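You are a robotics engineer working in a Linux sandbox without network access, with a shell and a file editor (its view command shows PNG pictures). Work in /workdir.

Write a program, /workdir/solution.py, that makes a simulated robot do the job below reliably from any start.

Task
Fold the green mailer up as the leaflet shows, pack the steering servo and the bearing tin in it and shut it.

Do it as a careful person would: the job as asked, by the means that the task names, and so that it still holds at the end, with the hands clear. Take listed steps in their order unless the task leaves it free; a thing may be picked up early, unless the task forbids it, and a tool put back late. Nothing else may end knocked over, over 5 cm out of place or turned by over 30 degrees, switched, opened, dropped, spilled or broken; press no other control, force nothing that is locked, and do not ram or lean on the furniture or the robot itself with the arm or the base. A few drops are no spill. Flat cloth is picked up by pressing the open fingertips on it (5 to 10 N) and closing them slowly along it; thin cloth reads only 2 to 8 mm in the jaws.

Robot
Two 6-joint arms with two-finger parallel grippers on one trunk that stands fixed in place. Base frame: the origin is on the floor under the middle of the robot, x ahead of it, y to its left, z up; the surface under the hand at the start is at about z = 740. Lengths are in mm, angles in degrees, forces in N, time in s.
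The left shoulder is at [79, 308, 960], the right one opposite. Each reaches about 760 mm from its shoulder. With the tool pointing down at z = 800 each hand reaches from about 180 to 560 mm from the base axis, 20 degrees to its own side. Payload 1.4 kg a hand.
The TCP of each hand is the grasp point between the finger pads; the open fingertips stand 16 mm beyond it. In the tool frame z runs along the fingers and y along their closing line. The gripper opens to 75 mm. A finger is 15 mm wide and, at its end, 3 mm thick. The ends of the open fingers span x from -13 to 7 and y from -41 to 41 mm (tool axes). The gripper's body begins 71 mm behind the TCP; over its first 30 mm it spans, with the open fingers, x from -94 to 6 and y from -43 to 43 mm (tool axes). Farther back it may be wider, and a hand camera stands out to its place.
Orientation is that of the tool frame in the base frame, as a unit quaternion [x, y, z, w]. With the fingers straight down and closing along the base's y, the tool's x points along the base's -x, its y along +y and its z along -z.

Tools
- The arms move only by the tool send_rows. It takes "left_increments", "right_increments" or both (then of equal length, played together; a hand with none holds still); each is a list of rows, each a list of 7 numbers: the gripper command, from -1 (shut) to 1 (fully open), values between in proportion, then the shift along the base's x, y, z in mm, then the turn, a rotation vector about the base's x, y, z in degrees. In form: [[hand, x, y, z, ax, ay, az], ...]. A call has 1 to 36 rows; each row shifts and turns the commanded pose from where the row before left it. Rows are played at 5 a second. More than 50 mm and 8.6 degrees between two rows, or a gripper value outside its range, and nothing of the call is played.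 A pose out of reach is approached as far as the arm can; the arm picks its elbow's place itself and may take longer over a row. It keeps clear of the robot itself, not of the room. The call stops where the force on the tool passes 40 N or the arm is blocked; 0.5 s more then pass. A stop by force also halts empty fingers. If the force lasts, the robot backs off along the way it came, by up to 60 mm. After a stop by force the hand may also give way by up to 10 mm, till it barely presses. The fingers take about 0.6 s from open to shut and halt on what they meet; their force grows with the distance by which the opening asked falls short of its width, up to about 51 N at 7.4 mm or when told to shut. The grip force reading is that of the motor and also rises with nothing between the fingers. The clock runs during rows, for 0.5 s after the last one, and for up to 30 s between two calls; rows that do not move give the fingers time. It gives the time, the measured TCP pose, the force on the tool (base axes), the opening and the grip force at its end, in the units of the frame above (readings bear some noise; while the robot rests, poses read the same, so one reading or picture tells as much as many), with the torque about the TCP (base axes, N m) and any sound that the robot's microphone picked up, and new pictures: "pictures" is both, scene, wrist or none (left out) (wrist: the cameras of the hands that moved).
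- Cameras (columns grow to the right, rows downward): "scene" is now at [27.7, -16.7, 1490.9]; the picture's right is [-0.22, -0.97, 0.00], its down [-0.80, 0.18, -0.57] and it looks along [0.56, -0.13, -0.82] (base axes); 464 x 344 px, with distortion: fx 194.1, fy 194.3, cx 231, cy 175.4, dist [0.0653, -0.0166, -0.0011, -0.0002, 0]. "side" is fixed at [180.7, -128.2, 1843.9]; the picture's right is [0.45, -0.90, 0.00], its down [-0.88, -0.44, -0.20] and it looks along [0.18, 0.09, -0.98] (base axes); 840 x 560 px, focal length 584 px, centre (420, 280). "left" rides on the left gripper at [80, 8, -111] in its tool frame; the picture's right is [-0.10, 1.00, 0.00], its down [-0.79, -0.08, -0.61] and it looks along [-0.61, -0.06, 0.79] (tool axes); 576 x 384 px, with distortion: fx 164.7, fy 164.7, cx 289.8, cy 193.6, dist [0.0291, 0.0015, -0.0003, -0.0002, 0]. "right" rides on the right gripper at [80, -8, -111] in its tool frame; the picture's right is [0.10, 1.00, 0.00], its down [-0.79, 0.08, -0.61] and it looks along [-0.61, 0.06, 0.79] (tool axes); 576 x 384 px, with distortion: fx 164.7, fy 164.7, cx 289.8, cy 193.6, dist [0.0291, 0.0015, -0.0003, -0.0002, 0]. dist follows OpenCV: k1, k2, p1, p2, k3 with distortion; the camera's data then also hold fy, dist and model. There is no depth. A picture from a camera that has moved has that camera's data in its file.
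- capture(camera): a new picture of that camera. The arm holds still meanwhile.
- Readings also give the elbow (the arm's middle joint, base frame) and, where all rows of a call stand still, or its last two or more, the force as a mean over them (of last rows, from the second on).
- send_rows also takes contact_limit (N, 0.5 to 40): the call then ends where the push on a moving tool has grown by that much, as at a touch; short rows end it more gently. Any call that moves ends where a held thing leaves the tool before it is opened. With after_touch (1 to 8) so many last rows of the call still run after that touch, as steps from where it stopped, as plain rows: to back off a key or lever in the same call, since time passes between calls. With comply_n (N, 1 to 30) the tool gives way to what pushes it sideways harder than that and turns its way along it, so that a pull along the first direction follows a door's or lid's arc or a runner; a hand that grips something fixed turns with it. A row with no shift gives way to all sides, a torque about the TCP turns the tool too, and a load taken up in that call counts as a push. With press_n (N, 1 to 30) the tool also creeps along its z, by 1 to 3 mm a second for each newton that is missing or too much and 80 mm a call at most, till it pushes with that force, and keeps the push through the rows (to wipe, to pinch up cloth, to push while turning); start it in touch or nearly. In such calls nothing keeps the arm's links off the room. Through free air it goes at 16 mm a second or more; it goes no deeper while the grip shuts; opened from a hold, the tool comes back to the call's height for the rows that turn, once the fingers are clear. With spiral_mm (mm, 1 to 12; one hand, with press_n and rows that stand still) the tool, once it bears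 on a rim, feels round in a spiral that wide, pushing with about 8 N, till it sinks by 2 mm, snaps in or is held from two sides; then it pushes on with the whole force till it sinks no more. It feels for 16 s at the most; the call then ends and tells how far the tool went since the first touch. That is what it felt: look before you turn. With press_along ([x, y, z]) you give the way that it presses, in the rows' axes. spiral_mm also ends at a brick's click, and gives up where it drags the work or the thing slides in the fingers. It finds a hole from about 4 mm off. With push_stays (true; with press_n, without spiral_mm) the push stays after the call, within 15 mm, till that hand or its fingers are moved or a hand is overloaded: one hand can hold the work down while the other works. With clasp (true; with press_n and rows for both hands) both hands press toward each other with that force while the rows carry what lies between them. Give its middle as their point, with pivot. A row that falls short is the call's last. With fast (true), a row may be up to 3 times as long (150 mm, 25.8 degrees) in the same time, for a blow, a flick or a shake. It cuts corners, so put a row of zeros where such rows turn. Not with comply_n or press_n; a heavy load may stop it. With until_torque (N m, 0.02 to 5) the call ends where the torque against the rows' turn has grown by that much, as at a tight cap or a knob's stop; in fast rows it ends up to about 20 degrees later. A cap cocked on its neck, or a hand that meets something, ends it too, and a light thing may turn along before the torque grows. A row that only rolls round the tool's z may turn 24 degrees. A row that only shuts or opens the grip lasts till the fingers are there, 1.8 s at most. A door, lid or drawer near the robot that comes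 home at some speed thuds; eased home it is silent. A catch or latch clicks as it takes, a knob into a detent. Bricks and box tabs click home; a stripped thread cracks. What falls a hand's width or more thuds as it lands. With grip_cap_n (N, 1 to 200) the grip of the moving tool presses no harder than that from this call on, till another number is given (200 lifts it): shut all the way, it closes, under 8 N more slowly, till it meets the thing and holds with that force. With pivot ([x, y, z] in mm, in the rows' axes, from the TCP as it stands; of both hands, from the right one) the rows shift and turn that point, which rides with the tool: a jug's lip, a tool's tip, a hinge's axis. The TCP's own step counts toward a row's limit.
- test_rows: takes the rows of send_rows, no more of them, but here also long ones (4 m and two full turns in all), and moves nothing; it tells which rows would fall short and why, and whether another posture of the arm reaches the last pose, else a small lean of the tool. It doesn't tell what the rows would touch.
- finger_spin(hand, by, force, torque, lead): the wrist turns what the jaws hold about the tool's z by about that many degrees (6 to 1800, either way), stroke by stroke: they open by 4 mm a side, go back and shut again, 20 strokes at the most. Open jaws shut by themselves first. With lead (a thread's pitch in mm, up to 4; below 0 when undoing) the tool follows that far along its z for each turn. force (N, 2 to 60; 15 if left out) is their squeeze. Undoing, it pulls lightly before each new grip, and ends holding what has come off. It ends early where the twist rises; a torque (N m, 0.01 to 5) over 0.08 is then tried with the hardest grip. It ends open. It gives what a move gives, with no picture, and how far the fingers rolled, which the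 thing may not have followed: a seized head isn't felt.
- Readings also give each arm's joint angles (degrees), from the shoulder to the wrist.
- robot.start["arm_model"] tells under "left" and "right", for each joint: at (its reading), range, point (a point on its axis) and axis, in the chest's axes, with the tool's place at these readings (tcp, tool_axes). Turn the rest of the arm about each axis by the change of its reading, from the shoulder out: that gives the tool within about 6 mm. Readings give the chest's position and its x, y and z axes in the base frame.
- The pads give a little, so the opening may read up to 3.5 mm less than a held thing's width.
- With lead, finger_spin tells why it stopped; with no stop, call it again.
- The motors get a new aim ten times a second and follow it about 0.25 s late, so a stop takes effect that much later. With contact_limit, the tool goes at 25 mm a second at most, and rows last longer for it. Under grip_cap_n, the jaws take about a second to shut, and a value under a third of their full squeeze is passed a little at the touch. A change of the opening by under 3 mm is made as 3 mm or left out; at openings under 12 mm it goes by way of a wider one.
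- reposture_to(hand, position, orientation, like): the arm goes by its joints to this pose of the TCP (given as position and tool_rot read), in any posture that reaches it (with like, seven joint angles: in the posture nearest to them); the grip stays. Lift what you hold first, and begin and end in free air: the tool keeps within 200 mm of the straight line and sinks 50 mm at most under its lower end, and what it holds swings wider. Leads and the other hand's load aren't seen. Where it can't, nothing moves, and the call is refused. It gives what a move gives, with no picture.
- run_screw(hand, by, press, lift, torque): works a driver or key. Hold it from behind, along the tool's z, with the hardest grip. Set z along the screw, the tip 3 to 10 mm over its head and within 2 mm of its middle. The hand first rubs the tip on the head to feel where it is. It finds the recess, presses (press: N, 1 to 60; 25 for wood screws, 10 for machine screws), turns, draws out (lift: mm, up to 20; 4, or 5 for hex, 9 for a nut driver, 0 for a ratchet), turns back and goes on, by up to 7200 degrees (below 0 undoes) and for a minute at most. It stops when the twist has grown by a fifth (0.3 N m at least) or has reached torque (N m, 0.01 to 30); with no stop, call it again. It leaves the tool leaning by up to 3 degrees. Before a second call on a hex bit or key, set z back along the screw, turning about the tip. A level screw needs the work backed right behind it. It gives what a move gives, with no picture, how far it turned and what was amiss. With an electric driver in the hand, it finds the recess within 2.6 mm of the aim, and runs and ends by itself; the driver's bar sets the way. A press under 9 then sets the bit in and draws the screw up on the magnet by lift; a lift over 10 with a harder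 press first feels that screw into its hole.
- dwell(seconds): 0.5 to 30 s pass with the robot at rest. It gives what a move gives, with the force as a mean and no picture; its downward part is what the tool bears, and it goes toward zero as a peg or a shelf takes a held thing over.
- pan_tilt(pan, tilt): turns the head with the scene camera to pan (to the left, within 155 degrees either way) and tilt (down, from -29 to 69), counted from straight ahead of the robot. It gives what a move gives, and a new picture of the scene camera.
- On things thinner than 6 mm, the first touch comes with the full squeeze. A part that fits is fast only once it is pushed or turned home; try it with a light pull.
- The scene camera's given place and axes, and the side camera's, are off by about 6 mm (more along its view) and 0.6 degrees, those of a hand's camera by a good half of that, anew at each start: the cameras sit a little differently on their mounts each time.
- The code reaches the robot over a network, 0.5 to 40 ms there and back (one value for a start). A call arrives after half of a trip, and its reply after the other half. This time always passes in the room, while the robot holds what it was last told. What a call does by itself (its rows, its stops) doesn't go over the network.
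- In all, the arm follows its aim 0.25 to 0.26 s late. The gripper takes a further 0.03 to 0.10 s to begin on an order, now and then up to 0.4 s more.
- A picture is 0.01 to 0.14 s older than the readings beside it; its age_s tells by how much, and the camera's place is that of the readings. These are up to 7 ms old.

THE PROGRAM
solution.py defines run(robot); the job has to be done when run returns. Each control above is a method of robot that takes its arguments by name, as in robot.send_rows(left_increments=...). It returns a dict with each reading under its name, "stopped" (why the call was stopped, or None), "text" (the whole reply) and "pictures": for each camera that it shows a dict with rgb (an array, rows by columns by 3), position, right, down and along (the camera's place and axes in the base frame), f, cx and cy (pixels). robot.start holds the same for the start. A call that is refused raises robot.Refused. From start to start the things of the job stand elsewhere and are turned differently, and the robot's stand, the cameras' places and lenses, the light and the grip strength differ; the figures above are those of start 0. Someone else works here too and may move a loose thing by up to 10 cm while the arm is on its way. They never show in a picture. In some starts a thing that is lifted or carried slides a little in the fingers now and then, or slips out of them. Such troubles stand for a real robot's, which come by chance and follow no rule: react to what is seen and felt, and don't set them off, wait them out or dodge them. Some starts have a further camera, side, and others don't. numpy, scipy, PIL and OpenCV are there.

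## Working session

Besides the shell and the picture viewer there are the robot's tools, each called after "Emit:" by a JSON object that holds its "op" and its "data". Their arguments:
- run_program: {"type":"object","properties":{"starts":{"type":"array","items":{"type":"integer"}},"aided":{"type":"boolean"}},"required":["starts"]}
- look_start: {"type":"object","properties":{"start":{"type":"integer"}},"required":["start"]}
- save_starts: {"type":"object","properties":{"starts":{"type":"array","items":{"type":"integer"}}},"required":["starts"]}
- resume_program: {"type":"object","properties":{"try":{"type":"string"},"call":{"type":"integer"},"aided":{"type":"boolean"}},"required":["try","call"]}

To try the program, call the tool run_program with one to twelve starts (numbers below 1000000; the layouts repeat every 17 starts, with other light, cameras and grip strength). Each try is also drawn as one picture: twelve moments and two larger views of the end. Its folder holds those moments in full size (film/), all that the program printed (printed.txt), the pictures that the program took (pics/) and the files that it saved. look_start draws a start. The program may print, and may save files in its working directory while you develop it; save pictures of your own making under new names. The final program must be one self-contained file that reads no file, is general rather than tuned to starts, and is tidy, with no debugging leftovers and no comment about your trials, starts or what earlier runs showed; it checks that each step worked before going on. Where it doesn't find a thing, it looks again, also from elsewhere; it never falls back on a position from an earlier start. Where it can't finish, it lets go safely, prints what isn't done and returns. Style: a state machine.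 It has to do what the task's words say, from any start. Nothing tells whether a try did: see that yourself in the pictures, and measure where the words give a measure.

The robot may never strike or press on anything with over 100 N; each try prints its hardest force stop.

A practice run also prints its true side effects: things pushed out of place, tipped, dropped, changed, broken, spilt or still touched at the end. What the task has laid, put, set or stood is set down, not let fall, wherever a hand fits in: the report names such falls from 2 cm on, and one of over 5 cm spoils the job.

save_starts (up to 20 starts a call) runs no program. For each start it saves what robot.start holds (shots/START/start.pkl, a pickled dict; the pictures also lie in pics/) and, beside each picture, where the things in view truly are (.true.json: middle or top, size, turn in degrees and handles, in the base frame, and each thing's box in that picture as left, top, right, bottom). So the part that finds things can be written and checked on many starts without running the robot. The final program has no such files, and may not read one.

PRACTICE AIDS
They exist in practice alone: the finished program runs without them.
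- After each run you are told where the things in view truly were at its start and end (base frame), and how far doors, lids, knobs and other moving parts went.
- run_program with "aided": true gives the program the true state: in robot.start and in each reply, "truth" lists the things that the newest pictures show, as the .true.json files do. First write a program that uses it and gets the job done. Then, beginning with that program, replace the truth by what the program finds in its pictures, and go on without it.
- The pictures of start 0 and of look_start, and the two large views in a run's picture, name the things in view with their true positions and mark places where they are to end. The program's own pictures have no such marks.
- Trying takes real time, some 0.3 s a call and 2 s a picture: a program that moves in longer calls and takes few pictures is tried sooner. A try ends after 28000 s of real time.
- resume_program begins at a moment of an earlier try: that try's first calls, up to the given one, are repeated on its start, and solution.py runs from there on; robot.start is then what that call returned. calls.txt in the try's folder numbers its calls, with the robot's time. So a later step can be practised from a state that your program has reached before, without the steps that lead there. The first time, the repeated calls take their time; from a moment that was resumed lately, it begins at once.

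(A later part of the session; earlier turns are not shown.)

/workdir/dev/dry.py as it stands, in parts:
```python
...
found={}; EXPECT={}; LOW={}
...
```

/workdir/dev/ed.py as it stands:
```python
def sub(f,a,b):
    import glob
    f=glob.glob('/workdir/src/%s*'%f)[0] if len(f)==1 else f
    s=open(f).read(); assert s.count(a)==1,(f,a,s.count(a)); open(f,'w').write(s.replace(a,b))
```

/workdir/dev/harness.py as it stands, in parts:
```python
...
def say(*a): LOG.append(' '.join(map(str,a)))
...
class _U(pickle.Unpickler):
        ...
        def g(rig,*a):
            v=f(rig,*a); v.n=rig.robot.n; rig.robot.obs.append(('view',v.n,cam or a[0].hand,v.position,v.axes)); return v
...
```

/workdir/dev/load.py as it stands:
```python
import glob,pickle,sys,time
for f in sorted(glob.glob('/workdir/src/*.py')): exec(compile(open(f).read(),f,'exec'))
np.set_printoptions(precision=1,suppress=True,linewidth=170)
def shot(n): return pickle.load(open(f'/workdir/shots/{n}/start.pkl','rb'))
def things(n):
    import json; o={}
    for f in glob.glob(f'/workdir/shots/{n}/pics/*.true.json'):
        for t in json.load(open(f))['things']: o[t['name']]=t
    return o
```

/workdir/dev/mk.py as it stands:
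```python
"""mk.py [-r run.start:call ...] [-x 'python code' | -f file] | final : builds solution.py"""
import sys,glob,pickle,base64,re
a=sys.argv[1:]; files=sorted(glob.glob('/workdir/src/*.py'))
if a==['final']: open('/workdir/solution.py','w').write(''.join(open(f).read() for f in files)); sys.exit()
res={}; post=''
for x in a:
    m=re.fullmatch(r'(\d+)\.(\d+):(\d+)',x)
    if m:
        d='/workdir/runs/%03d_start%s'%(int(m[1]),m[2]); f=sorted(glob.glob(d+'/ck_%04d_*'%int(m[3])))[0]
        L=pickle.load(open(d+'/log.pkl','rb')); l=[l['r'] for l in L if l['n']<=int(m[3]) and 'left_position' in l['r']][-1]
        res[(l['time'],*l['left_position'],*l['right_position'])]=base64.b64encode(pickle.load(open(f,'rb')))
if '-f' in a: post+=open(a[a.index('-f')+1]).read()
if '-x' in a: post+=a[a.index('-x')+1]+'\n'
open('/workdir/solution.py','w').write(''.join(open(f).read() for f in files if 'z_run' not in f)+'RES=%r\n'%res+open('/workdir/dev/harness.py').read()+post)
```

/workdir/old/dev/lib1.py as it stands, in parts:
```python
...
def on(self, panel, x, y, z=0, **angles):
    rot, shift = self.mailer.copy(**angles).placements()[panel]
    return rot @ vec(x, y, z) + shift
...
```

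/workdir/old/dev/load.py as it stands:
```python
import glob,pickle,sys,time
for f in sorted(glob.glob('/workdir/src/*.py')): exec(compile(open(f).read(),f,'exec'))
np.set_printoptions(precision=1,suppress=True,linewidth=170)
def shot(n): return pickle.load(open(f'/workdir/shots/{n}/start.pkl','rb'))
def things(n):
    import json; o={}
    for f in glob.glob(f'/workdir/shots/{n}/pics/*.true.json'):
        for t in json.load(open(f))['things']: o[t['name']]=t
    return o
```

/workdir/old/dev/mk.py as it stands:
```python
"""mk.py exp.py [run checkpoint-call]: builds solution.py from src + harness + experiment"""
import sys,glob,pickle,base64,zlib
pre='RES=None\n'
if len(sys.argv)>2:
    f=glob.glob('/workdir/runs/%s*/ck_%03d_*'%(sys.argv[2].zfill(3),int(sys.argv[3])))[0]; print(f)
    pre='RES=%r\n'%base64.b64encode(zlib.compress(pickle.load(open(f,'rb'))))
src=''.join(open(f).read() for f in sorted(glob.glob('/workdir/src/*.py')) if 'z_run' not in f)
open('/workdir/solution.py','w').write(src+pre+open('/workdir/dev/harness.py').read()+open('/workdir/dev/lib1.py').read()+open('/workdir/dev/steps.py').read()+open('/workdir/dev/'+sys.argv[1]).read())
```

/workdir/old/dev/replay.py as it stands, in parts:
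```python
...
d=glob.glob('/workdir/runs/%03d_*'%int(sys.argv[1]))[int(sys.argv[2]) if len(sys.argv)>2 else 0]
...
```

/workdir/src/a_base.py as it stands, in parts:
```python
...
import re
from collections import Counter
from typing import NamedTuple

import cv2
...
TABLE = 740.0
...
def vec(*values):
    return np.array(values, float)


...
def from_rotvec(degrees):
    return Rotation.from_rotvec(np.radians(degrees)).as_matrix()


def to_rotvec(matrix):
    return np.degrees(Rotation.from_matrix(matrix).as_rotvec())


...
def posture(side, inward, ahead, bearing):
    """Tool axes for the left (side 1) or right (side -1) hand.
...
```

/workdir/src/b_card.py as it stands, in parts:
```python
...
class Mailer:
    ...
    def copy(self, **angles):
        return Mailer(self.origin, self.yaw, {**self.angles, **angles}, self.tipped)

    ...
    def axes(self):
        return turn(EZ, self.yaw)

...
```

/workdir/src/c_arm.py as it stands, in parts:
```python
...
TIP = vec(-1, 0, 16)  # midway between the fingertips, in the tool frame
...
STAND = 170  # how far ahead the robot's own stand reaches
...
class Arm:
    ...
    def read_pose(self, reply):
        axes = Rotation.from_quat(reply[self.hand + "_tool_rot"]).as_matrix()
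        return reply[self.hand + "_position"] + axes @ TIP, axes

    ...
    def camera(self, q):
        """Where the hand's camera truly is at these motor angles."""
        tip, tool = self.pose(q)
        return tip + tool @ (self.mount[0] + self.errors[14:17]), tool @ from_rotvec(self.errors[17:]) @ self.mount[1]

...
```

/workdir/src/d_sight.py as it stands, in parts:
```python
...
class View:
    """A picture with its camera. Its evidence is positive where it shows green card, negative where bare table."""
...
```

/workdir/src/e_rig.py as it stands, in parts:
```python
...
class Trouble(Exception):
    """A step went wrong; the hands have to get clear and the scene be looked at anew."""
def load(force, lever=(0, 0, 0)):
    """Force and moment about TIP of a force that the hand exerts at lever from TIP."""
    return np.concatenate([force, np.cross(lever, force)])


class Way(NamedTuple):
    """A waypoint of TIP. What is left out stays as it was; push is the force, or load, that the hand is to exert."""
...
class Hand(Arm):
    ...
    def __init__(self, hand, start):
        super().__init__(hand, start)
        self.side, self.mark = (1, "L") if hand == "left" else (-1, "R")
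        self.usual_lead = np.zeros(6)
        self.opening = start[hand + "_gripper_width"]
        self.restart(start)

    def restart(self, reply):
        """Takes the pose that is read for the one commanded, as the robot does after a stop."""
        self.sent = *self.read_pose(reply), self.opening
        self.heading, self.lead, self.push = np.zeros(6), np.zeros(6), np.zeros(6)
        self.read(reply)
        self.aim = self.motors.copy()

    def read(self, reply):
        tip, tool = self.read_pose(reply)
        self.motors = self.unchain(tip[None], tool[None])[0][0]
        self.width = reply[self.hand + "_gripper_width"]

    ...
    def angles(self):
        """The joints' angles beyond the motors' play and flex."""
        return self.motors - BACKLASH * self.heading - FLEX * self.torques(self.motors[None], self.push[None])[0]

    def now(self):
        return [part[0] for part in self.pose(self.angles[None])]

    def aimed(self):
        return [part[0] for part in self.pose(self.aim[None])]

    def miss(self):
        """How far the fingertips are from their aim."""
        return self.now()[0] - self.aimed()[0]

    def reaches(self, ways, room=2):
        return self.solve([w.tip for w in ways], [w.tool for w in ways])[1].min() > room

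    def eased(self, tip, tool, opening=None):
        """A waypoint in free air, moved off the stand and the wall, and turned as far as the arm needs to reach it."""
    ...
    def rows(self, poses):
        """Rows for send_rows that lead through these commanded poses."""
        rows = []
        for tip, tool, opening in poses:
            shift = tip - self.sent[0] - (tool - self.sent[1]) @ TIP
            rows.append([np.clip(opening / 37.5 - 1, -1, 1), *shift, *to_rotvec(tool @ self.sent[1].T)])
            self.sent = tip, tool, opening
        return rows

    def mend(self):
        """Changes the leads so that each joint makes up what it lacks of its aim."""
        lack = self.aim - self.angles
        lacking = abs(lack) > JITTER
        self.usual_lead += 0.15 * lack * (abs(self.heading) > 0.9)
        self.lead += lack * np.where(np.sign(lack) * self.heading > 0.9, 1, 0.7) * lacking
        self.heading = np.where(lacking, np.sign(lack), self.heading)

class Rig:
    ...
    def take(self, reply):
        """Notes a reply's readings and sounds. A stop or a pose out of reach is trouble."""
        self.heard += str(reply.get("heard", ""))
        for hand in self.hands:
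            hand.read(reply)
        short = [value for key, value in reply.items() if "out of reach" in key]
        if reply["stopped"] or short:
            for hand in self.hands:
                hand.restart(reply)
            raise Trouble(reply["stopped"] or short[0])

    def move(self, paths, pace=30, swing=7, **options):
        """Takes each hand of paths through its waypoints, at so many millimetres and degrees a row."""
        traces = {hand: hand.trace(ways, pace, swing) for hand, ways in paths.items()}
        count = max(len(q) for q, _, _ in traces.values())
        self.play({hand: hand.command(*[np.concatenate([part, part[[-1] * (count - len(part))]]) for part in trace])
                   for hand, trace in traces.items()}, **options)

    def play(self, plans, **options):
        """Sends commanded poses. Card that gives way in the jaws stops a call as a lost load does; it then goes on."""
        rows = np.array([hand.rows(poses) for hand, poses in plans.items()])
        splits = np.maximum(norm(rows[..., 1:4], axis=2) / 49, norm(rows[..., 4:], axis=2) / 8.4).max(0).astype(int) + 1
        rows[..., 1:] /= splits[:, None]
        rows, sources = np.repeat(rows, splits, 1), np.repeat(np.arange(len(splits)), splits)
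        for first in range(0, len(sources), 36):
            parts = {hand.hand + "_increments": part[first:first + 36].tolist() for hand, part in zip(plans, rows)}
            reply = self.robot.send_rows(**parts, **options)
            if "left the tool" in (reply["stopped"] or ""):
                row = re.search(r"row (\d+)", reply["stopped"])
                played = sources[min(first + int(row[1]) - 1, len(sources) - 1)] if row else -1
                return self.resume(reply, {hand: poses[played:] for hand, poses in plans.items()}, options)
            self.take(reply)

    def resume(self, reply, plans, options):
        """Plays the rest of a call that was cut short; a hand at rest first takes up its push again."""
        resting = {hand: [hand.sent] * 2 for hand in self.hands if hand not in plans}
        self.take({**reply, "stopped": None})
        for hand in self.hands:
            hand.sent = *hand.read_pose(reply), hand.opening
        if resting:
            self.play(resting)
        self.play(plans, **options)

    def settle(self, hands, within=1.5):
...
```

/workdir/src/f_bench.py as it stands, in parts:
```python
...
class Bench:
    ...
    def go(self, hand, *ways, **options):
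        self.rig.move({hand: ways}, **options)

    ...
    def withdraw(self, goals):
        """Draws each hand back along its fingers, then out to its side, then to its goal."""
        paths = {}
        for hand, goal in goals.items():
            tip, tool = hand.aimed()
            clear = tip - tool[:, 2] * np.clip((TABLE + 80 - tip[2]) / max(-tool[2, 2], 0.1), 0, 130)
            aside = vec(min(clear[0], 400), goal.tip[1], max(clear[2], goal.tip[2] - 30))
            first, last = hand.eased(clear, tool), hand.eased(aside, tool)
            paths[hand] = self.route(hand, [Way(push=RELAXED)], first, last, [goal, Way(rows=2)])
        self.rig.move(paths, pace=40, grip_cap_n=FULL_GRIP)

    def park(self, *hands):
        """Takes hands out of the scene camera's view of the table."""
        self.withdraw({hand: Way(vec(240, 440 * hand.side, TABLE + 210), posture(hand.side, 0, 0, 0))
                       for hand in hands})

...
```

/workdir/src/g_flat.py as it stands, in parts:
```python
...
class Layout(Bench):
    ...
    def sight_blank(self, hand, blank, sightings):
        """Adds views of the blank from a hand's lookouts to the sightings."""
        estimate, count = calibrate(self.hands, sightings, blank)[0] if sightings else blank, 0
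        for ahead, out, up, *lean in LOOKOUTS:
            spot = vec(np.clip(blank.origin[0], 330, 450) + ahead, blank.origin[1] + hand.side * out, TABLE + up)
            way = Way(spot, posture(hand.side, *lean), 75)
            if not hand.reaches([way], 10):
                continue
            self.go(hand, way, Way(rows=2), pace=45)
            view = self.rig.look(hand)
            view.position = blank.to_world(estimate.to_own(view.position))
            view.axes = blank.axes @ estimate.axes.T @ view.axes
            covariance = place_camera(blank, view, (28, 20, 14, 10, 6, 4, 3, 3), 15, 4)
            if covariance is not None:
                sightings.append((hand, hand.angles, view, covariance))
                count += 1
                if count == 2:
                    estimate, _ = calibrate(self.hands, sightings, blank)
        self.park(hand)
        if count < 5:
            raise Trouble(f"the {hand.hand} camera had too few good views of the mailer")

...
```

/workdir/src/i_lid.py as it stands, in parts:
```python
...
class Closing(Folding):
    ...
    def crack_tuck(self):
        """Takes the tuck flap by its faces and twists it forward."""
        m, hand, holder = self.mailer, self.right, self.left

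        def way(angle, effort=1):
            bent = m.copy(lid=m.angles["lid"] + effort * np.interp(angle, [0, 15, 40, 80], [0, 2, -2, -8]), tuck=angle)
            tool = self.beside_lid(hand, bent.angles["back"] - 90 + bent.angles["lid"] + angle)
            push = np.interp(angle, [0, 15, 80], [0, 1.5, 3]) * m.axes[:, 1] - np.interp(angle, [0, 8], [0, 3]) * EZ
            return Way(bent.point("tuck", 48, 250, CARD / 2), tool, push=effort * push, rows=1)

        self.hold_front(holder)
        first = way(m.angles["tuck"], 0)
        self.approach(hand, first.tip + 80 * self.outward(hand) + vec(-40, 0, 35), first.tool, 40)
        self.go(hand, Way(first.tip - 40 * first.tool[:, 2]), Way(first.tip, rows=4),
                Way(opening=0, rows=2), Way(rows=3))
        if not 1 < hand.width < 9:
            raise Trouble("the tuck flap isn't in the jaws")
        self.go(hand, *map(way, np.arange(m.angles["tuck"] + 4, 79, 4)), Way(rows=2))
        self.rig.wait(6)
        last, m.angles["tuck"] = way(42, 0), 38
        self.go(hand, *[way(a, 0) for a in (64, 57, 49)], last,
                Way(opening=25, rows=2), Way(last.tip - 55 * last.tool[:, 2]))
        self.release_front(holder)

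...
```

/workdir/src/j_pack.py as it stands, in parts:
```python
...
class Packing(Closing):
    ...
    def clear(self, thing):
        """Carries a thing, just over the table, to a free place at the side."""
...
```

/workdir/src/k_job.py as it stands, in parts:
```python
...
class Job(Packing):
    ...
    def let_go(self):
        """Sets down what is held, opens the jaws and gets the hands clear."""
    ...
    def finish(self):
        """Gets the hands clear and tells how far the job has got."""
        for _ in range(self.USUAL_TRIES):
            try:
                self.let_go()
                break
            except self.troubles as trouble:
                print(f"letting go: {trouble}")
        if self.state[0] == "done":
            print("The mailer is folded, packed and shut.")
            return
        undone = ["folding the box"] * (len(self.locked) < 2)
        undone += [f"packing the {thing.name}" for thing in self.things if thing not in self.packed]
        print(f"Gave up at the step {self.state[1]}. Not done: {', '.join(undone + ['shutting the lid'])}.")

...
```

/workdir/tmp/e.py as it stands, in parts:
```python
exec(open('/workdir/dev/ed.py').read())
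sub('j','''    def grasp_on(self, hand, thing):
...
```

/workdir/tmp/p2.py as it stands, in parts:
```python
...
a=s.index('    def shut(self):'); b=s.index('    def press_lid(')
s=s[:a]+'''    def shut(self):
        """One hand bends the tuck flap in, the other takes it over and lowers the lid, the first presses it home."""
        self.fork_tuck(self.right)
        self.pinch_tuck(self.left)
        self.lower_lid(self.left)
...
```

```bash
cd /workdir; cp -r src old/src_088; cat dev/ed.py; python3 - <<'E'
exec(open('/workdir/dev/ed.py').read())
sub('e','''        self.opening = start[hand + "_gripper_width"]
        self.restart(start)

    def restart(self, reply):
        """Takes the pose that is read for the one commanded, as the robot does after a stop."""
        self.sent = *self.read_pose(reply), self.opening
        self.heading, self.lead, self.push = np.zeros(6), np.zeros(6), np.zeros(6)
        self.read(reply)
        self.aim = self.motors.copy()
''','''        self.opening = start[hand + "_gripper_width"]
        self.read(start)
        self.halt(start)
        self.drop_aim()

    def halt(self, reply):
        """Takes the pose that is read for the one commanded, as the robot does after a stop."""
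        self.sent = self.read_pose(reply)

    def drop_aim(self):
        """Gives up the way that was planned, and aims at where the hand is."""
        self.heading, self.lead, self.push = np.zeros(6), np.zeros(6), np.zeros(6)
        self.aim = self.motors.copy()
''')
sub('e','''            self.sent = tip, tool, opening
        return rows
''','''            self.sent = tip, tool
        return rows

    def take_back(self, rows):
        """Undoes the last rows that were made for it, since the robot hasn't played them."""
        for row in rows[::-1]:
            tip, tool = self.sent
            before = from_rotvec(-row[4:]) @ tool
            self.sent = tip - row[1:4] + (before - tool) @ TIP, before
''')
sub('e','''        """Notes a reply's readings and sounds. A stop or a pose out of reach is trouble."""
        self.heard += str(reply.get("heard", ""))
        for hand in self.hands:
            hand.read(reply)
        short = [value for key, value in reply.items() if "out of reach" in key]
        if reply["stopped"] or short:
            for hand in self.hands:
                hand.restart(reply)
            raise Trouble(reply["stopped"] or short[0])
''','''        """Notes a reply's readings and sounds. A stop is trouble."""
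        self.heard += str(reply.get("heard", ""))
        for hand in self.hands:
            hand.read(reply)
        if reply["stopped"]:
            for hand in self.hands:
                hand.halt(reply)
            self.abandon(reply["stopped"])

    def abandon(self, reason):
        for hand in self.hands:
            hand.drop_aim()
        raise Trouble(reason)
''')
sub('e','''        """Sends commanded poses. Card that gives way in the jaws stops a call as a lost load does; it then goes on."""
''','''        """Sends commanded poses, and goes on after a call that has ended early for a harmless reason.

        Card that gives way in the jaws ends a call as a lost load does, and so does a row that falls a little short."""
''')
sub('e','''                return self.resume(reply, {hand: poses[played:] for hand, poses in plans.items()}, options)
            self.take(reply)

    def resume(self, reply, plans, options):
        """Plays the rest of a call that was cut short; a hand at rest first takes up its push again."""
        resting = {hand: [hand.sent] * 2 for hand in self.hands if hand not in plans}
        self.take({**reply, "stopped": None})
        for hand in self.hands:
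            hand.sent = *hand.read_pose(reply), hand.opening
        if resting:
            self.play(resting)
        self.play(plans, **options)
''','''                self.hold_again(reply, plans)
                return self.play({hand: poses[played:] for hand, poses in plans.items()}, **options)
            self.take(reply)
            if any("out of reach" in key for key in reply):
                played = sources[first + self.fall_short(reply, dict(zip(plans, rows[:, first:])))] + 1
                if played < len(splits):
                    self.play({hand: poses[played:] for hand, poses in plans.items()}, **options)
                return

    def hold_again(self, reply, moving):
        """After a harmless stop, has a hand that is at rest take up its push again."""
        resting = {hand: [(*hand.sent, hand.opening)] * 2 for hand in self.hands if hand not in moving}
        self.take({**reply, "stopped": None})
        for hand in self.hands:
            hand.halt(reply)
        if resting:
            self.play(resting)

    def fall_short(self, reply, rows):
        """Notes how far each hand's rows were played, when one fell short. Gives that row's index."""
        notes = {hand: note for hand in rows for key, note in reply.items() if f"{hand.hand} hand out of reach" in key}
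        figures = {hand: re.search(r"row (\\d+):.* ([\\d.]+) mm.* ([\\d.]+) deg", note) for hand, note in notes.items()}
        last = min(int(found[1]) for found in figures.values()) - 1
        lacks = {hand: float(found[2]) + 3 * float(found[3]) for hand, found in figures.items()}
        for hand, own in rows.items():
            length = norm(own[last, 1:4]) + 3 * norm(own[last, 4:])
            hand.take_back([own[last] * min(lacks.get(hand, 0) / max(length, 0.1), 1), *own[last + 1:]])
        if max(lacks.values()) > 18:
            self.abandon(notes[max(lacks, key=lacks.get)])
        return last

    def agree(self):
        """Tells the robot outright the poses that the hands are taken to be commanded to."""
        for hand in self.hands:
            tip, tool = hand.sent
            with suppress(self.robot.Refused):
                self.take(self.robot.reposture_to(hand=hand.hand, position=(tip - tool @ TIP).tolist(),
                                                  orientation=Rotation.from_matrix(tool).as_quat().tolist(),
                                                  like=np.insert(hand.motors, 2, 0).tolist()))
''')
sub('a','from collections import Counter\n','from collections import Counter\nfrom contextlib import suppress\n')
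sub('k','''        self.let_go()
        if self.table is None:''','''        self.let_go()
        self.rig.agree()
        if self.table is None:''')
sub('g','way = Way(spot, posture(hand.side, *lean), 75)','way = hand.eased(spot, posture(hand.side, *lean), 75)')
sub('i','''        self.go(hand, *map(way, np.arange(m.angles["tuck"] + 4, 79, 4)), Way(rows=2))
''','''        twisting = map(way, np.arange(m.angles["tuck"] + 4, 79, 4))
        self.go(hand, *[step for step in twisting if hand.reaches([step])], Way(rows=2))
''')
E
grep -n "sent\|restart" src/*.py dev/harness.py dev/dry.py dev/replay.py; awk 'length>120{print FILENAME": "FNR}' src/*.py
cat > tmp/x89.py <<'E'
def experiment(job):
    rig=job.rig; L,R=job.hands
    def ref(tag):
        job.park(L,R)
        rig.move({h:[Way(vec(280,400*h.side,TABLE+250)),Way(vec(240,440*h.side,TABLE+210)),Way(rows=3)] for h in job.hands})
        say(tag,*['%s %s'%(h.miss(),to_rotvec(h.now()[1]@h.aimed()[1].T)) for h in job.hands])
    def trial(tag,paths,**o):
        try: rig.move(paths,**o); say(tag,'went on',TAP.n)
        except Trouble as t: say(tag,'TROUBLE',t,TAP.n)
        for l in TAP.log[-6:]:
            s=[v for k,v in l['r'].items() if 'out of reach' in k]
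            if s: say('     ',l['n'],s)
        say('   miss',*[h.miss() for h in job.hands])
    ref('ref0'); rig.agree(); ref('ref0 agreed')
    for y in (25,18,10,-60):
        trial('place',{R:[Way(vec(320,-120,TABLE+260)),Way(rows=2)]})
        trial('arm %d'%y,{L:[Way(vec(320,90,TABLE+210)),Way(vec(320,y,TABLE+210),rows=8),Way(rows=2),Way(vec(320,60,TABLE+210))],R:[Way(vec(320,-120,TABLE+265),rows=25)]})
        ref('after')
    rig.agree(); ref('agreed')
    trial('body',{L:[Way(vec(330,80,TABLE+100)),Way(vec(120,80,TABLE+100)),Way(rows=2)]})
    try: job.let_go()
    except Trouble as t: say('let_go',t)
    ref('after'); rig.agree(); ref('agreed')
E
python3 dev/mk.py -f tmp/x89.py
```

```text
def sub(f,a,b):
    import glob
    f=glob.glob('/workdir/src/%s*'%f)[0] if len(f)==1 else f
    s=open(f).read(); assert s.count(a)==1,(f,a,s.count(a)); open(f,'w').write(s.replace(a,b))
src/e_rig.py:35:        self.sent = self.read_pose(reply)
src/e_rig.py:122:            shift = tip - self.sent[0] - (tool - self.sent[1]) @ TIP
src/e_rig.py:123:            rows.append([np.clip(opening / 37.5 - 1, -1, 1), *shift, *to_rotvec(tool @ self.sent[1].T)])
src/e_rig.py:124:            self.sent = tip, tool
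src/e_rig.py:130:            tip, tool = self.sent
src/e_rig.py:132:            self.sent = tip - row[1:4] + (before - tool) @ TIP, before
src/e_rig.py:198:        resting = {hand: [(*hand.sent, hand.opening)] * 2 for hand in self.hands if hand not in moving}
src/e_rig.py:221:            tip, tool = hand.sent
dev/replay.py:1:"""replay.py srcdir run.start out.pkl : runs the program in srcdir on the logged replies of a dev run and saves what it sent"""
dev/replay.py:10:    start=pickle.load(open('/workdir/shots/%s/start.pkl'%b,'rb')); sent=[]
dev/replay.py:14:            l=L.pop(0); s.sent.append((name,k))
dev/replay.py:24:print(r,len(R.sent),'calls, left',len(L),'%.0f s'%(time.time()-t)); pickle.dump(R.sent,open(out,'wb'))
```

Emit:
{"op": "run_program", "data": {"starts": [1006], "aided": true}}

```text
start 1006: the program ran to its end; ended at 86 s after 32 calls; force stops 0; side effects: none; picture: runs/089_start1006/film.png
truly, at the start (base frame, mm): green mailer middle [306.0, 51.0, 741.0], turned -63.0 degrees; steering servo middle [428.0, 345.0, 750.0], turned -89.0 degrees; green mailer inside top [310.0, 52.0, 743.0], turned -63.0 degrees; bearing tin middle [385.0, -256.0, 748.0], turned -71.0 degrees; green mailer left back ear middle [328.0, 187.0, 741.0], turned to 0.0 degrees (shut 90.0, open 0.0); green mailer left lid wing middle [407.0, 217.0, 741.0], turned to 0.0 degrees (shut 90.0, open 0.0); green mailer left wall top middle [235.0, 187.0, 741.0], turned to 0.0 degrees (shut 90.0, open 0.0); green mailer left inner wall middle [221.0, 215.0, 741.0], turned to 0.0 degrees (shut 90.0, open 0.0); green mailer left outer wall middle [251.0, 157.0, 741.0], turned to -0.0 degrees (shut 90.0, open 0.0); green mailer right front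 ear middle [285.0, -86.0, 741.0], turned to -0.0 degrees (shut 90.0, open 0.0); green mailer back wall middle [380.0, 89.0, 741.0], turned to -0.0 degrees (shut 90.0, open 0.0); green mailer right wall top middle [377.0, -86.0, 741.0], turned to 0.0 degrees (shut 90.0, open 0.0); green mailer right outer wall middle [362.0, -56.0, 741.0], turned to -0.0 degrees (shut 90.0, open 0.0); green mailer right inner wall middle [392.0, -114.0, 741.0], turned to 0.0 degrees (shut 90.0, open 0.0); green mailer lid middle [453.0, 127.0, 741.0], turned to -0.0 degrees (shut 90.0, open 0.0); green mailer left front ear middle [182.0, 111.0, 741.0], turned to -0.0 degrees (shut 90.0, open 0.0)
truly, at the end (base frame, mm): green mailer middle [306.0, 51.0, 741.0], turned -63.0 degrees; steering servo middle [428.0, 345.0, 750.0], turned -89.0 degrees; green mailer inside top [310.0, 52.0, 743.0], turned -63.0 degrees; bearing tin middle [385.0, -256.0, 748.0], turned -71.0 degrees; green mailer left front ear middle [182.0, 111.0, 741.0], turned to -0.0 degrees (shut 90.0, open 0.0); green mailer left outer wall middle [251.0, 157.0, 741.0], turned to -0.0 degrees (shut 90.0, open 0.0); green mailer left wall top middle [235.0, 187.0, 741.0], turned to 0.0 degrees (shut 90.0, open 0.0); green mailer left inner wall middle [221.0, 215.0, 741.0], turned to 0.0 degrees (shut 90.0, open 0.0); green mailer front wall middle [232.0, 12.0, 741.0], turned to 0.0 degrees (shut 90.0, open 0.0); green mailer left back ear middle [328.0, 187.0, 741.0], turned to 0.0 degrees (shut 90.0, open 0.0); green mailer back wall middle [380.0, 89.0, 741.0], turned to -0.0 degrees (shut 90.0, open 0.0); green mailer right front ear middle [285.0, -86.0, 741.0], turned to -0.0 degrees (shut 90.0, open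 0.0); green mailer left lid wing middle [407.0, 217.0, 741.0], turned to 0.0 degrees (shut 90.0, open 0.0); green mailer right outer wall middle [362.0, -56.0, 741.0], turned to -0.0 degrees (shut 90.0, open 0.0); green mailer lid middle [453.0, 127.0, 741.0], turned to -0.0 degrees (shut 90.0, open 0.0); green mailer right back ear middle [430.0, -10.0, 741.0], turned to 0.0 degrees (shut 90.0, open 0.0)
truly, parts that move: green mailer left back ear turns from 90 (shut) to 0 (open) degrees: 0 at the start, 0 to 0 on the way, 0 at the end; green mailer left lid wing turns from 90 (shut) to 0 (open) degrees: 0 at the start, 0 to 0 on the way, 0 at the end; green mailer left wall top turns from 90 (shut) to 0 (open) degrees: 0 at the start, 0 to 0 on the way, 0 at the end; green mailer left inner wall turns from 90 (shut) to 0 (open) degrees: 0 at the start, 0 to 0 on the way, 0 at the end; green mailer left outer wall turns from 90 (shut) to 0 (open) degrees: -0 at the start, -0 to -0 on the way, -0 at the end; green mailer right front ear turns from 90 (shut) to 0 (open) degrees: -0 at the start, -0 to -0 on the way, -0 at the end; green mailer back wall turns from 90 (shut) to 0 (open) degrees: -0 at the start, -0 to -0 on the way, -0 at the end; green mailer right wall top turns from 90 (shut) to 0 (open) degrees: 0 at the start, 0 to 0 on the way, 0 at the end
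line 903, in fall_short
    self.abandon(notes[max(lacks, key=lacks.get)])
    ~~~~~~~~~~~~^^^^^^^^^^^^^^^^^^^^^^^^^^^^^^^^^^
  File "solution.py", line 852, in abandon
    raise Trouble(reason)
<run_path>.Trouble: row 4 (row 4: the arm would meet the robot's body; short by 35.0 mm and 0.0 degrees)
```

```bash
cd /workdir; d=$(ls -d runs/* | tail -1); echo $d; cat $d/log.txt | cut -c1-400
```

```text
runs/089_start1006
ref0 [-0.1  0.   0.5] [ 0.  -0.3 -0.2] [-0.7 -3.1 -0.2] [-0.4  0.1  0.3]
ref0 agreed [ 1.4 -0.9  0.7] [ 0.  -0.4  0. ] [-1.  -1.3  0.5] [-0.5  0.1  0.1]
place went on 7
   miss [ 1.2 -0.9  0.7] [-0.5  2.8 -0.2]
arm 25 went on 8
   miss [-1.1 -1.9  1.9] [-1.7  1.6 -1.5]
after [-0.4  0.1  0.9] [ 0.1 -0.3  0.2] [ 0.2 -2.5  0.6] [-0.4  0.1  0.2]
place went on 11
   miss [-0.6  0.1  0.8] [-2.1  2.7 -1.6]
arm 18 went on 12
   miss [-1.4 -2.6 -0.5] [-1.2  1.9 -2.5]
after [-0.  -0.1  1.6] [ 0.1 -0.3  0.1] [ 0.4 -2.   0.8] [-0.4  0.3  0.2]
place went on 15
   miss [-0.2 -0.1  1.5] [ 1.5 -0.3 -4. ]
arm 10 went on 16
   miss [-0.2 -2.2  1.2] [ 0.8 -0.3 -3.6]
after [ 0.4  0.9 -0.2] [ 0.2 -0.5 -0.1] [ 1.5 -2.4 -1.3] [-0.4  0.3  0.2]
place went on 19
   miss [ 0.3  1.  -0.4] [-0.2  1.5 -2.1]
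arm -60 TROUBLE row 1 (row 1: the arm would meet the other arm; short by 30.0 mm and 3.0 degrees) 21
      20 ['row 17 (row 17: the arm would meet the other arm; short by 14.0 mm and 0.0 degrees)']
      21 ['row 1 (row 1: the arm would meet the other arm; short by 30.0 mm and 3.0 degrees)']
   miss [0. 0. 0.] [0. 0. 0.]
after [0.8 1.1 0.5] [ 0.3 -0.4  0.3] [ 2.2 -3.5  1.1] [-0.2  0.3  0.1]
agreed [0.7 1.6 1. ] [ 0.3 -0.4 -0.1] [-0.6 -1.   0.1] [-0.5  0.2  0.1]
body TROUBLE row 1 (row 1: the arm would meet the robot's body; short by 30.0 mm and 0.0 degrees) 29
      28 ["row 19 (row 19: the arm would meet the robot's body; short by 3.0 mm and 0.0 degrees)"]
      29 ["row 1 (row 1: the arm would meet the robot's body; short by 30.0 mm and 0.0 degrees)"]
   miss [0. 0. 0.] [0. 0. 0.]
let_go row 3 (row 3: the arm would meet the robot's body; short by 39.0 mm and 0.0 degrees)
Traceback (most recent call last):
  File "solution.py", line 2173, in run
    if 'experiment' in globals(): experiment(job)
                                  ~~~~~~~~~~^^^^^
  File "solution.py", line 2204, in experiment
    ref('after'); rig.agree(); ref('agreed')
    ~~~^^^^^^^^^
  File "solution.py", line 2185, in ref
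    job.park(L,R)
    ~~~~~~~~^^^^^
  File "solution.py", line 1078, in park
    self.withdraw({hand: Way(vec(240, 440 * hand.side, TABLE + 210), posture(hand.side, 0, 0, 0))
    ~~~~~~~~~~~~~^^^^^^^^^^^^^^^^^^^^^^^^^^^^^^^^^^^^^^^^^^^^^^^^^^^^^^^^^^^^^^^^^^^^^^^^^^^^^^^^
  File "solution.py", line 1074, in withdraw
    self.rig.move(paths, pace=40, grip_cap_n=FULL_GRIP)
    ~~~~~~~~~~~~~^^^^^^^^^^^^^^^^^^^^^^^^^^^^^^^^^^^^^^
  File "solution.py", line 858, in move
    self.play({hand: hand.command(*[np.concatenate([part, part[[-1] * (count - len(part))]]) for part in trace])
    ~~~~~~~~~^^^^^^^^^^^^^^^^^^^^^^^^^^^^^^^^^^^^^^^^^^^^^^^^^^^^^^^^^^^^^^^^^^^^^^^^^^^^^^^^^^^^^^^^^^^^^^^^^^^
  File "solution.py", line 879, in play
    played = sources[first + self.fall_short(reply, dict(zip(plans, rows[:, first:])))] + 1
                             ~~~~~~~~~~~~~~~^^^^^^^^^^^^^^^^^^^^^^^^^^^^^^^^^^^^^^^^^^
  File "solution.py", line 903, in fall_short
    self.abandon(notes[max(lacks, key=lacks.get)])
    ~~~~~~~~~~~~^^^^^^^^^^^^^^^^^^^^^^^^^^^^^^^^^^
  File "solution.py", line 852, in abandon
    raise Trouble(reason)
<run_path>.Trouble: row 4 (row 4: the arm would meet the robot's body; short by 35.0 mm and 0.0 degrees)
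```

```bash
cd /workdir; ls runs/085_start1006/pics | head -30 | tr '\n' ' '; python3 - <<'E'
import cv2,glob,json,numpy as np
fs=sorted(glob.glob('/workdir/runs/085_start1006/pics/*_left.png'))[5:9]
for f in fs: print(f,json.load(open(f[:-3]+'json'))['position'])
cv2.imwrite('/workdir/tmp/a.png',np.vstack([np.hstack([cv2.imread(f) for f in fs[:2]]),np.hstack([cv2.imread(f) for f in fs[2:]])]))
E
grep -n "body_gap" -A8 dev/geo.py | head -30
```

```text
000_left.json 000_left.png 000_right.json 000_right.png 000_scene.json 000_scene.png 000_side.json 000_side.png 002_scene.json 002_scene.png 003_scene.json 003_scene.png 005_left.json 005_left.png 008_left.json 008_left.png 010_left.json 010_left.png 013_left.json 013_left.png 015_left.json 015_left.png 018_left.json 018_left.png 020_left.json 020_left.png 023_left.json 023_left.png 025_left.json 025_left.png /workdir/runs/085_start1006/pics/015_left.png [163.4, 84.8, 941.8]
/workdir/runs/085_start1006/pics/018_left.png [115.9, 91.2, 871.8]
/workdir/runs/085_start1006/pics/020_left.png [313.6, 146.2, 999.9]
/workdir/runs/085_start1006/pics/023_left.png [323.0, 293.2, 982.7]
26:def body_gap(a,X=170,Z0=870,Z1=895):
27-    P,r=a[:2]; u=P[:,0]-X; v=np.maximum(P[:,2]-Z1,Z0-P[:,2])
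28-    return (np.hypot(np.maximum(u,0),np.maximum(v,0))+np.minimum(np.maximum(u,v),0)-r).min()
29-def poly_dist(P,outline):
30-    o=np.array(outline,float); a=o; b=np.roll(o,-1,0); d=b-a; p=P[:,None,:2]
31-    t=np.clip(((p-a)*d).sum(2)/(d*d).sum(1),0,1); e=norm(p-a-t[...,None]*d,axis=2).min(1)
32-    ins=(((a[:,1]>p[...,1])!=(b[:,1]>p[...,1]))&(p[...,0]<a[:,0]+(p[...,1]-a[:,1])*d[:,0]/(d[:,1]+1e-12))).sum(1)%2==1
33-    return np.hypot(np.where(ins,0,e),np.maximum(abs(P[:,2]-1.5)-1.5,0))
34-def card_gaps(m,P,r=0):
```

View /workdir/tmp/a.png

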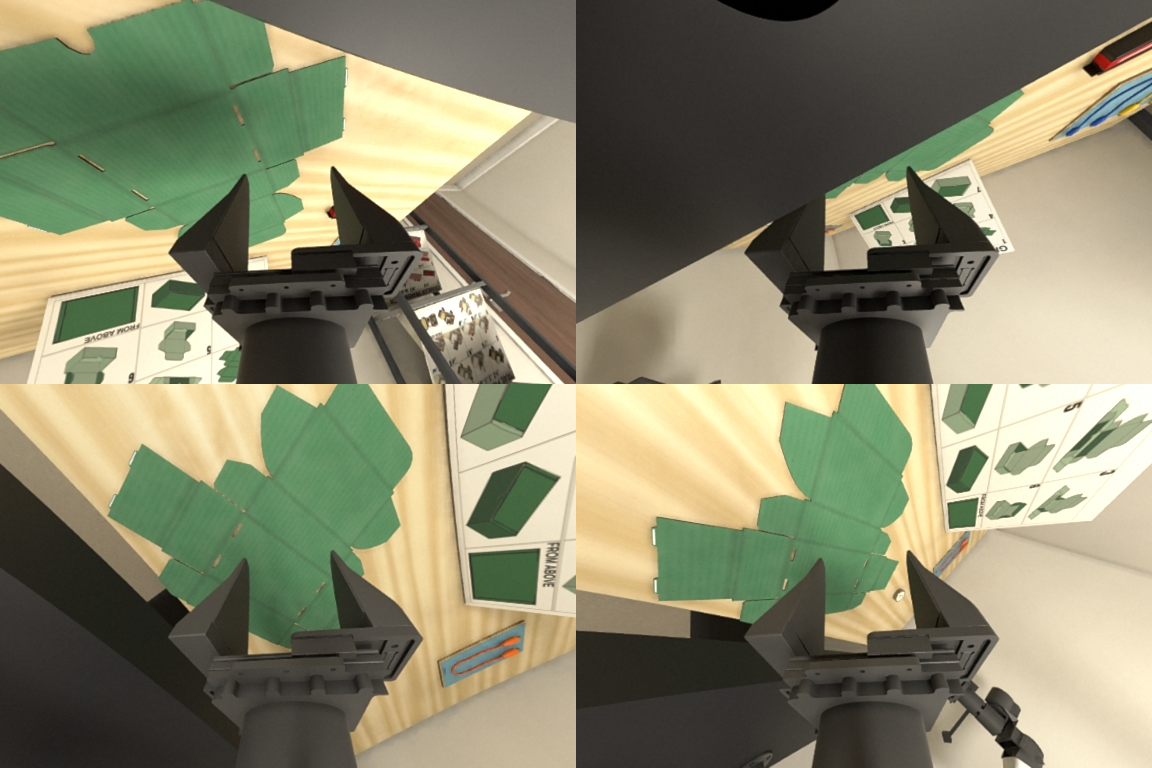

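```bash
cd /workdir; cat > tmp/t21.py <<'E'
exec(open('/workdir/dev/load.py').read())
import json
def V(f):
    p=json.load(open(f+'.json')); p['rgb']=cv2.imread(f+'.png')[...,::-1]; return View(p)
d='/workdir/runs/085_start1006/pics/'
def rays(v,px):
    K=np.array([[v.focal[0],0,v.centre[0]],[0,v.focal[1],v.centre[1]],[0,0,1]])
    u=cv2.undistortPoints(np.array(px,float)[:,None],K,v.dist)[:,0]
    return np.c_[u,np.ones(len(u))]@v.axes.T
for f,px in (('015_left',[(215,3),(400,68),(530,110)]),('018_left',[(250,194),(445,88),(570,20)]),('020_left',[(10,172),(100,262),(200,365)])):
    v=V(d+f); r=rays(v,px)
    print(f,v.position,'x at z=820,840,860:',[np.round(v.position[0]+r[:,0]/r[:,2]*(z-v.position[2])) for z in (820,840,860)])
v=V(d+'003_scene'); g=v.rgb.mean(2); 
for c in (150,230,320):
    col=g[:,c]; rows=[i for i in range(170,330) if col[i]<90 and col[i-3]>110][:1]
    r=rays(v,[(c,rows[0]-1)]) if rows else None
    if rows: print('scene',v.position,rows,[np.round(v.position[0]+r[:,0]/r[:,2]*(z-v.position[2])) for z in (820,840,860)])
E
OMP_NUM_THREADS=1 python3 tmp/t21.py; grep -n "STAND\|882" src/*.py
```

```text
015_left [163.4  84.8 941.8] x at z=820,840,860: [array([168., 157., 142.]), array([167., 158., 146.]), array([167., 159., 149.])]
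018_left [115.9  91.2 871.8] x at z=820,840,860: [array([251., 211., 203.]), array([199., 174., 169.]), array([147., 137., 136.])]
020_left [313.6 146.2 999.9] x at z=820,840,860: [array([134., 120.,  96.]), array([154., 142., 120.]), array([174., 163., 144.])]
scene [  21.    -0.1 1482. ] [240] [array([169.]), array([165.]), array([160.])]
scene [  21.    -0.1 1482. ] [238] [array([173.]), array([169.]), array([164.])]
scene [  21.    -0.1 1482. ] [238] [array([175.]), array([170.]), array([165.])]
src/c_arm.py:12:STAND = 170  # how far ahead the robot's own stand reaches
src/e_rig.py:68:        tip = tip + max(0, STAND + 55 - camera[0]) * (camera[2] < 970) * EX
src/f_bench.py:65:                np.hypot(np.maximum(x - STAND, 0), np.maximum(abs(z - 882) - 13, 0))]
src/j_pack.py:34:            if hand.reaches([grasp, above], 8) and (above.tip + above.tool @ CAMERA)[0] > STAND + 60:
```

```bash
cd /workdir; python3 - <<'E'
exec(open('/workdir/dev/ed.py').read())
sub('f','np.hypot(np.maximum(x - STAND, 0), np.maximum(abs(z - 882) - 13, 0))]','np.hypot(np.maximum(x - STAND, 0), np.maximum(z - STAND_TOP, 0))]')
sub('c','STAND = 170  # how far ahead the robot\'s own stand reaches','STAND, STAND_TOP = 170, 895  # how far ahead the robot\'s own stand reaches, and how high with some margin')
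sub('e','(camera[2] < 970)','(camera[2] < STAND_TOP + 75)')
sub('f','''            aside = vec(min(clear[0], 400)''','''            clear[0] = max(clear[0], STAND + 55)
            aside = vec(min(clear[0], 400)''')
s=open('tmp/x89.py').read().replace("for y in (25,18,10,-60):","for y in (0,-6):")
open('tmp/x89.py','w').write(s)
E
python3 dev/mk.py -f tmp/x89.py
```

```text
(no output)
```

Emit:
{"op": "run_program", "data": {"starts": [1006], "aided": true}}

```text
start 1006: the program ran to its end; ended at 70 s after 33 calls; force stops 0; side effects: none; picture: runs/090_start1006/film.png
truly, at the start (base frame, mm): green mailer middle [306.0, 51.0, 741.0], turned -63.0 degrees; steering servo middle [428.0, 345.0, 750.0], turned -89.0 degrees; green mailer inside top [310.0, 52.0, 743.0], turned -63.0 degrees; bearing tin middle [385.0, -256.0, 748.0], turned -71.0 degrees; green mailer left back ear middle [328.0, 187.0, 741.0], turned to 0.0 degrees (shut 90.0, open 0.0); green mailer left lid wing middle [407.0, 217.0, 741.0], turned to 0.0 degrees (shut 90.0, open 0.0); green mailer left wall top middle [235.0, 187.0, 741.0], turned to 0.0 degrees (shut 90.0, open 0.0); green mailer left inner wall middle [221.0, 215.0, 741.0], turned to 0.0 degrees (shut 90.0, open 0.0); green mailer left outer wall middle [251.0, 157.0, 741.0], turned to -0.0 degrees (shut 90.0, open 0.0); green mailer right front ear middle [285.0, -86.0, 741.0], turned to -0.0 degrees (shut 90.0, open 0.0); green mailer back wall middle [380.0, 89.0, 741.0], turned to -0.0 degrees (shut 90.0, open 0.0); green mailer right wall top middle [377.0, -86.0, 741.0], turned to 0.0 degrees (shut 90.0, open 0.0); green mailer right outer wall middle [362.0, -56.0, 741.0], turned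 to -0.0 degrees (shut 90.0, open 0.0); green mailer right inner wall middle [392.0, -114.0, 741.0], turned to 0.0 degrees (shut 90.0, open 0.0); green mailer lid middle [453.0, 127.0, 741.0], turned to -0.0 degrees (shut 90.0, open 0.0); green mailer left front ear middle [182.0, 111.0, 741.0], turned to -0.0 degrees (shut 90.0, open 0.0)
truly, at the end (base frame, mm): green mailer middle [306.0, 51.0, 741.0], turned -63.0 degrees; steering servo middle [428.0, 345.0, 750.0], turned -89.0 degrees; green mailer inside top [310.0, 52.0, 743.0], turned -63.0 degrees; bearing tin middle [385.0, -256.0, 748.0], turned -71.0 degrees; green mailer left inner wall middle [221.0, 215.0, 741.0], turned to 0.0 degrees (shut 90.0, open 0.0); green mailer left wall top middle [235.0, 187.0, 741.0], turned to 0.0 degrees (shut 90.0, open 0.0); green mailer left back ear middle [328.0, 187.0, 741.0], turned to 0.0 degrees (shut 90.0, open 0.0); green mailer left lid wing middle [407.0, 217.0, 741.0], turned to 0.0 degrees (shut 90.0, open 0.0); green mailer left outer wall middle [251.0, 157.0, 741.0], turned to -0.0 degrees (shut 90.0, open 0.0); green mailer left front ear middle [182.0, 111.0, 741.0], turned to -0.0 degrees (shut 90.0, open 0.0); green mailer right front ear middle [285.0, -86.0, 741.0], turned to -0.0 degrees (shut 90.0, open 0.0); green mailer right inner wall middle [392.0, -114.0, 741.0], turned to 0.0 degrees (shut 90.0, open 0.0); green mailer back wall middle [380.0, 89.0, 741.0], turned to -0.0 degrees (shut 90.0, open 0.0); green mailer lid middle [453.0, 127.0, 741.0], turned to -0.0 degrees (shut 90.0, open 0.0); green mailer right wall top middle [377.0, -86.0, 741.0], turned to 0.0 degrees (shut 90.0, open 0.0)
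truly, parts that move: green mailer left back ear turns from 90 (shut) to 0 (open) degrees: 0 at the start, 0 to 0 on the way, 0 at the end; green mailer left lid wing turns from 90 (shut) to 0 (open) degrees: 0 at the start, 0 to 0 on the way, 0 at the end; green mailer left wall top turns from 90 (shut) to 0 (open) degrees: 0 at the start, 0 to 0 on the way, 0 at the end; green mailer left inner wall turns from 90 (shut) to 0 (open) degrees: 0 at the start, 0 to 0 on the way, 0 at the end; green mailer left outer wall turns from 90 (shut) to 0 (open) degrees: -0 at the start, -0 to -0 on the way, -0 at the end; green mailer right front ear turns from 90 (shut) to 0 (open) degrees: -0 at the start, -0 to -0 on the way, -0 at the end; green mailer back wall turns from 90 (shut) to 0 (open) degrees: -0 at the start, -0 to -0 on the way, -0 at the end; green mailer right wall top turns from 90 (shut) to 0 (open) degrees: 0 at the start, 0 to 0 on the way, 0 at the end
agreed [-0.2  0.4  1.4] [ 0.4 -0.3  0.2] [ 0.   2.2 -0. ] [ 0.4 -0.4  0.2]
```

```bash
cd /workdir; d=$(ls -d runs/* | tail -1); echo $d; cat $d/log.txt | cut -c1-400; cat dev/geo.py | sed -n 1,26p
```

```text
runs/090_start1006
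ref0 [-0.7  0.4  0.2] [ 0.  -0.3 -0.1] [-0.6 -3.  -0.1] [-0.5  0.2  0.2]
ref0 agreed [ 1.2 -1.4  0.5] [ 0.  -0.3  0. ] [-1.4 -1.2  0.4] [-0.5  0.2  0.1]
place went on 7
   miss [ 1.  -1.4  0.4] [-0.8  3.  -0.8]
arm 0 went on 10
      8 ['row 20 (row 20: the arm would meet the other arm; short by 7.0 mm and 0.0 degrees)']
      9 ['row 1 (row 1: the arm would meet the other arm; short by 6.0 mm and 0.0 degrees)']
   miss [-3.1 -1.6  0.5] [-1.9  0.9 -1.3]
after [1.5 0.5 1.7] [ 0.2 -0.5  0.1] [ 0.8 -2.7  1.6] [-0.5  0.2  0.2]
place went on 13
      8 ['row 20 (row 20: the arm would meet the other arm; short by 7.0 mm and 0.0 degrees)']
      9 ['row 1 (row 1: the arm would meet the other arm; short by 6.0 mm and 0.0 degrees)']
   miss [1.3 0.7 1.5] [-1.   2.5 -2. ]
arm -6 went on 17
      14 ['row 20 (row 20: the arm would meet the other arm; short by 12.0 mm and 0.0 degrees)']
      15 ['row 1 (row 1: the arm would meet the other arm; short by 11.0 mm and 0.0 degrees)']
      16 ['row 1 (row 1: the arm would meet the other arm; short by 11.0 mm and 0.0 degrees)']
   miss [-2.5 -1.2  1.2] [-0.6  0.8 -1.5]
after [ 0.5  2.4 -0.4] [ 0.1 -0.3 -0.1] [ 0.7 -1.7 -0. ] [-0.2  0.3  0.1]
agreed [-1.2  0.8  1.1] [ 0.2 -0.4  0.1] [-0.  -0.5  0.5] [-0.5  0.1  0.2]
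body TROUBLE row 1 (row 1: the arm would meet the robot's body; short by 31.0 mm and 0.0 degrees) 25
      24 ["row 19 (row 19: the arm would meet the robot's body; short by 4.0 mm and 0.0 degrees)"]
      25 ["row 1 (row 1: the arm would meet the robot's body; short by 31.0 mm and 0.0 degrees)"]
   miss [0. 0. 0.] [0. 0. 0.]
after [ 1.6  2.  -0. ] [ 0.2 -0.3  0.2] [ 1.2  1.2 -0.4] [ 0.2 -0.5  0.5]
agreed [-0.2  0.4  1.4] [ 0.4 -0.3  0.2] [ 0.   2.2 -0. ] [ 0.4 -0.4  0.2]
# dev-only geometry: hand shape, clearances
from scipy.spatial import cKDTree
def finger_pts(sgn,opening):
    o=[]
    for h in np.r_[0:24:4,24:66:7]:
        th=np.interp(h,[0,20,40,62],[3,7,13,22]); x0=np.interp(h,[0,45,62],[-6,-49,-87]); x1=np.interp(h,[0,20],[6,9])
        for x in np.linspace(x0,x1,max(3,int((x1-x0)/8))):
            for y in(0,th): o.append((x,sgn*(opening/2+y),-h))
    return np.array(o)
def boxpts(lo,hi,p=14):
    g=np.stack(np.meshgrid(*[np.linspace(a,b,max(2,int((b-a)/p)+1)) for a,b in zip(lo,hi)]),-1).reshape(-1,3)
    return g[((g==lo)|(g==hi)).any(1)]
BODY=np.vstack([boxpts((-93,-45,-100),(7,45,-70)),[(-43+29*np.cos(a),29*np.sin(a),-h) for a in np.arange(0,6.28,.52) for h in range(100,170,16)],boxpts((66,-22,-158),(108,22,-114)),boxpts((-10,-10,-150),(66,10,-135))])
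def hand_pts(tip,tool,opening):
    P=np.vstack([finger_pts(1,opening),finger_pts(-1,opening),BODY]); return P@tool.T+tip,-P[:,2]
def arm_spheres(A,tip,tool):
    q,room=A.unchain(tip[None],tool[None]); P=A.chain(q)[2][0]
    C=[P[5],P[4],P[3],(P[3]+P[4])/2]+[P[2]+(P[3]-P[2])*t for t in np.arange(0,1,.15)]
    return np.array(C),np.array([32,36,40,36]+[45]*7),q[0],room[0]
def cloud(A,tip,tool,opening):
    C,r,q,room=arm_spheres(A,tip,tool); P,_=hand_pts(tip,tool,opening)
    return np.vstack([P,C]),np.r_[np.zeros(len(P)),r],room
def pair_gap(a,b):
    n=11; d=cKDTree(a[0][:-n]).query(b[0][:-n])[0].min()
    d=min(d,(norm(a[0][-n:,None]-b[0],axis=2)-a[1][-n:,None]-b[1]).min(),(norm(b[0][-n:,None]-a[0],axis=2)-b[1][-n:,None]-a[1]).min()); return d
def body_gap(a,X=170,Z0=870,Z1=895):
```

```bash
cd /workdir; python3 dev/mk.py 85.1001:363 -x "
STOP=lambda job: job.state[0]=='fold_wing' or job.tries['recover',]>=4
def patch(job):
    for h in job.hands: h.sent=h.sent[:2]
    lean=Bench.lean; left=[2]
    def l2(s,hand,*a):
        if a==(50,36,-27): return lean(s,hand,43,36,-27)
        return lean(s,hand,*a)
    Bench.lean=l2
    fs=Rig.fall_short
    def f2(s,reply,rows): say('    short',TAP.n,[v for k,v in reply.items() if 'out of reach' in k]); return fs(s,reply,rows)
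    Rig.fall_short=f2
"
```

```text
(no output)
```

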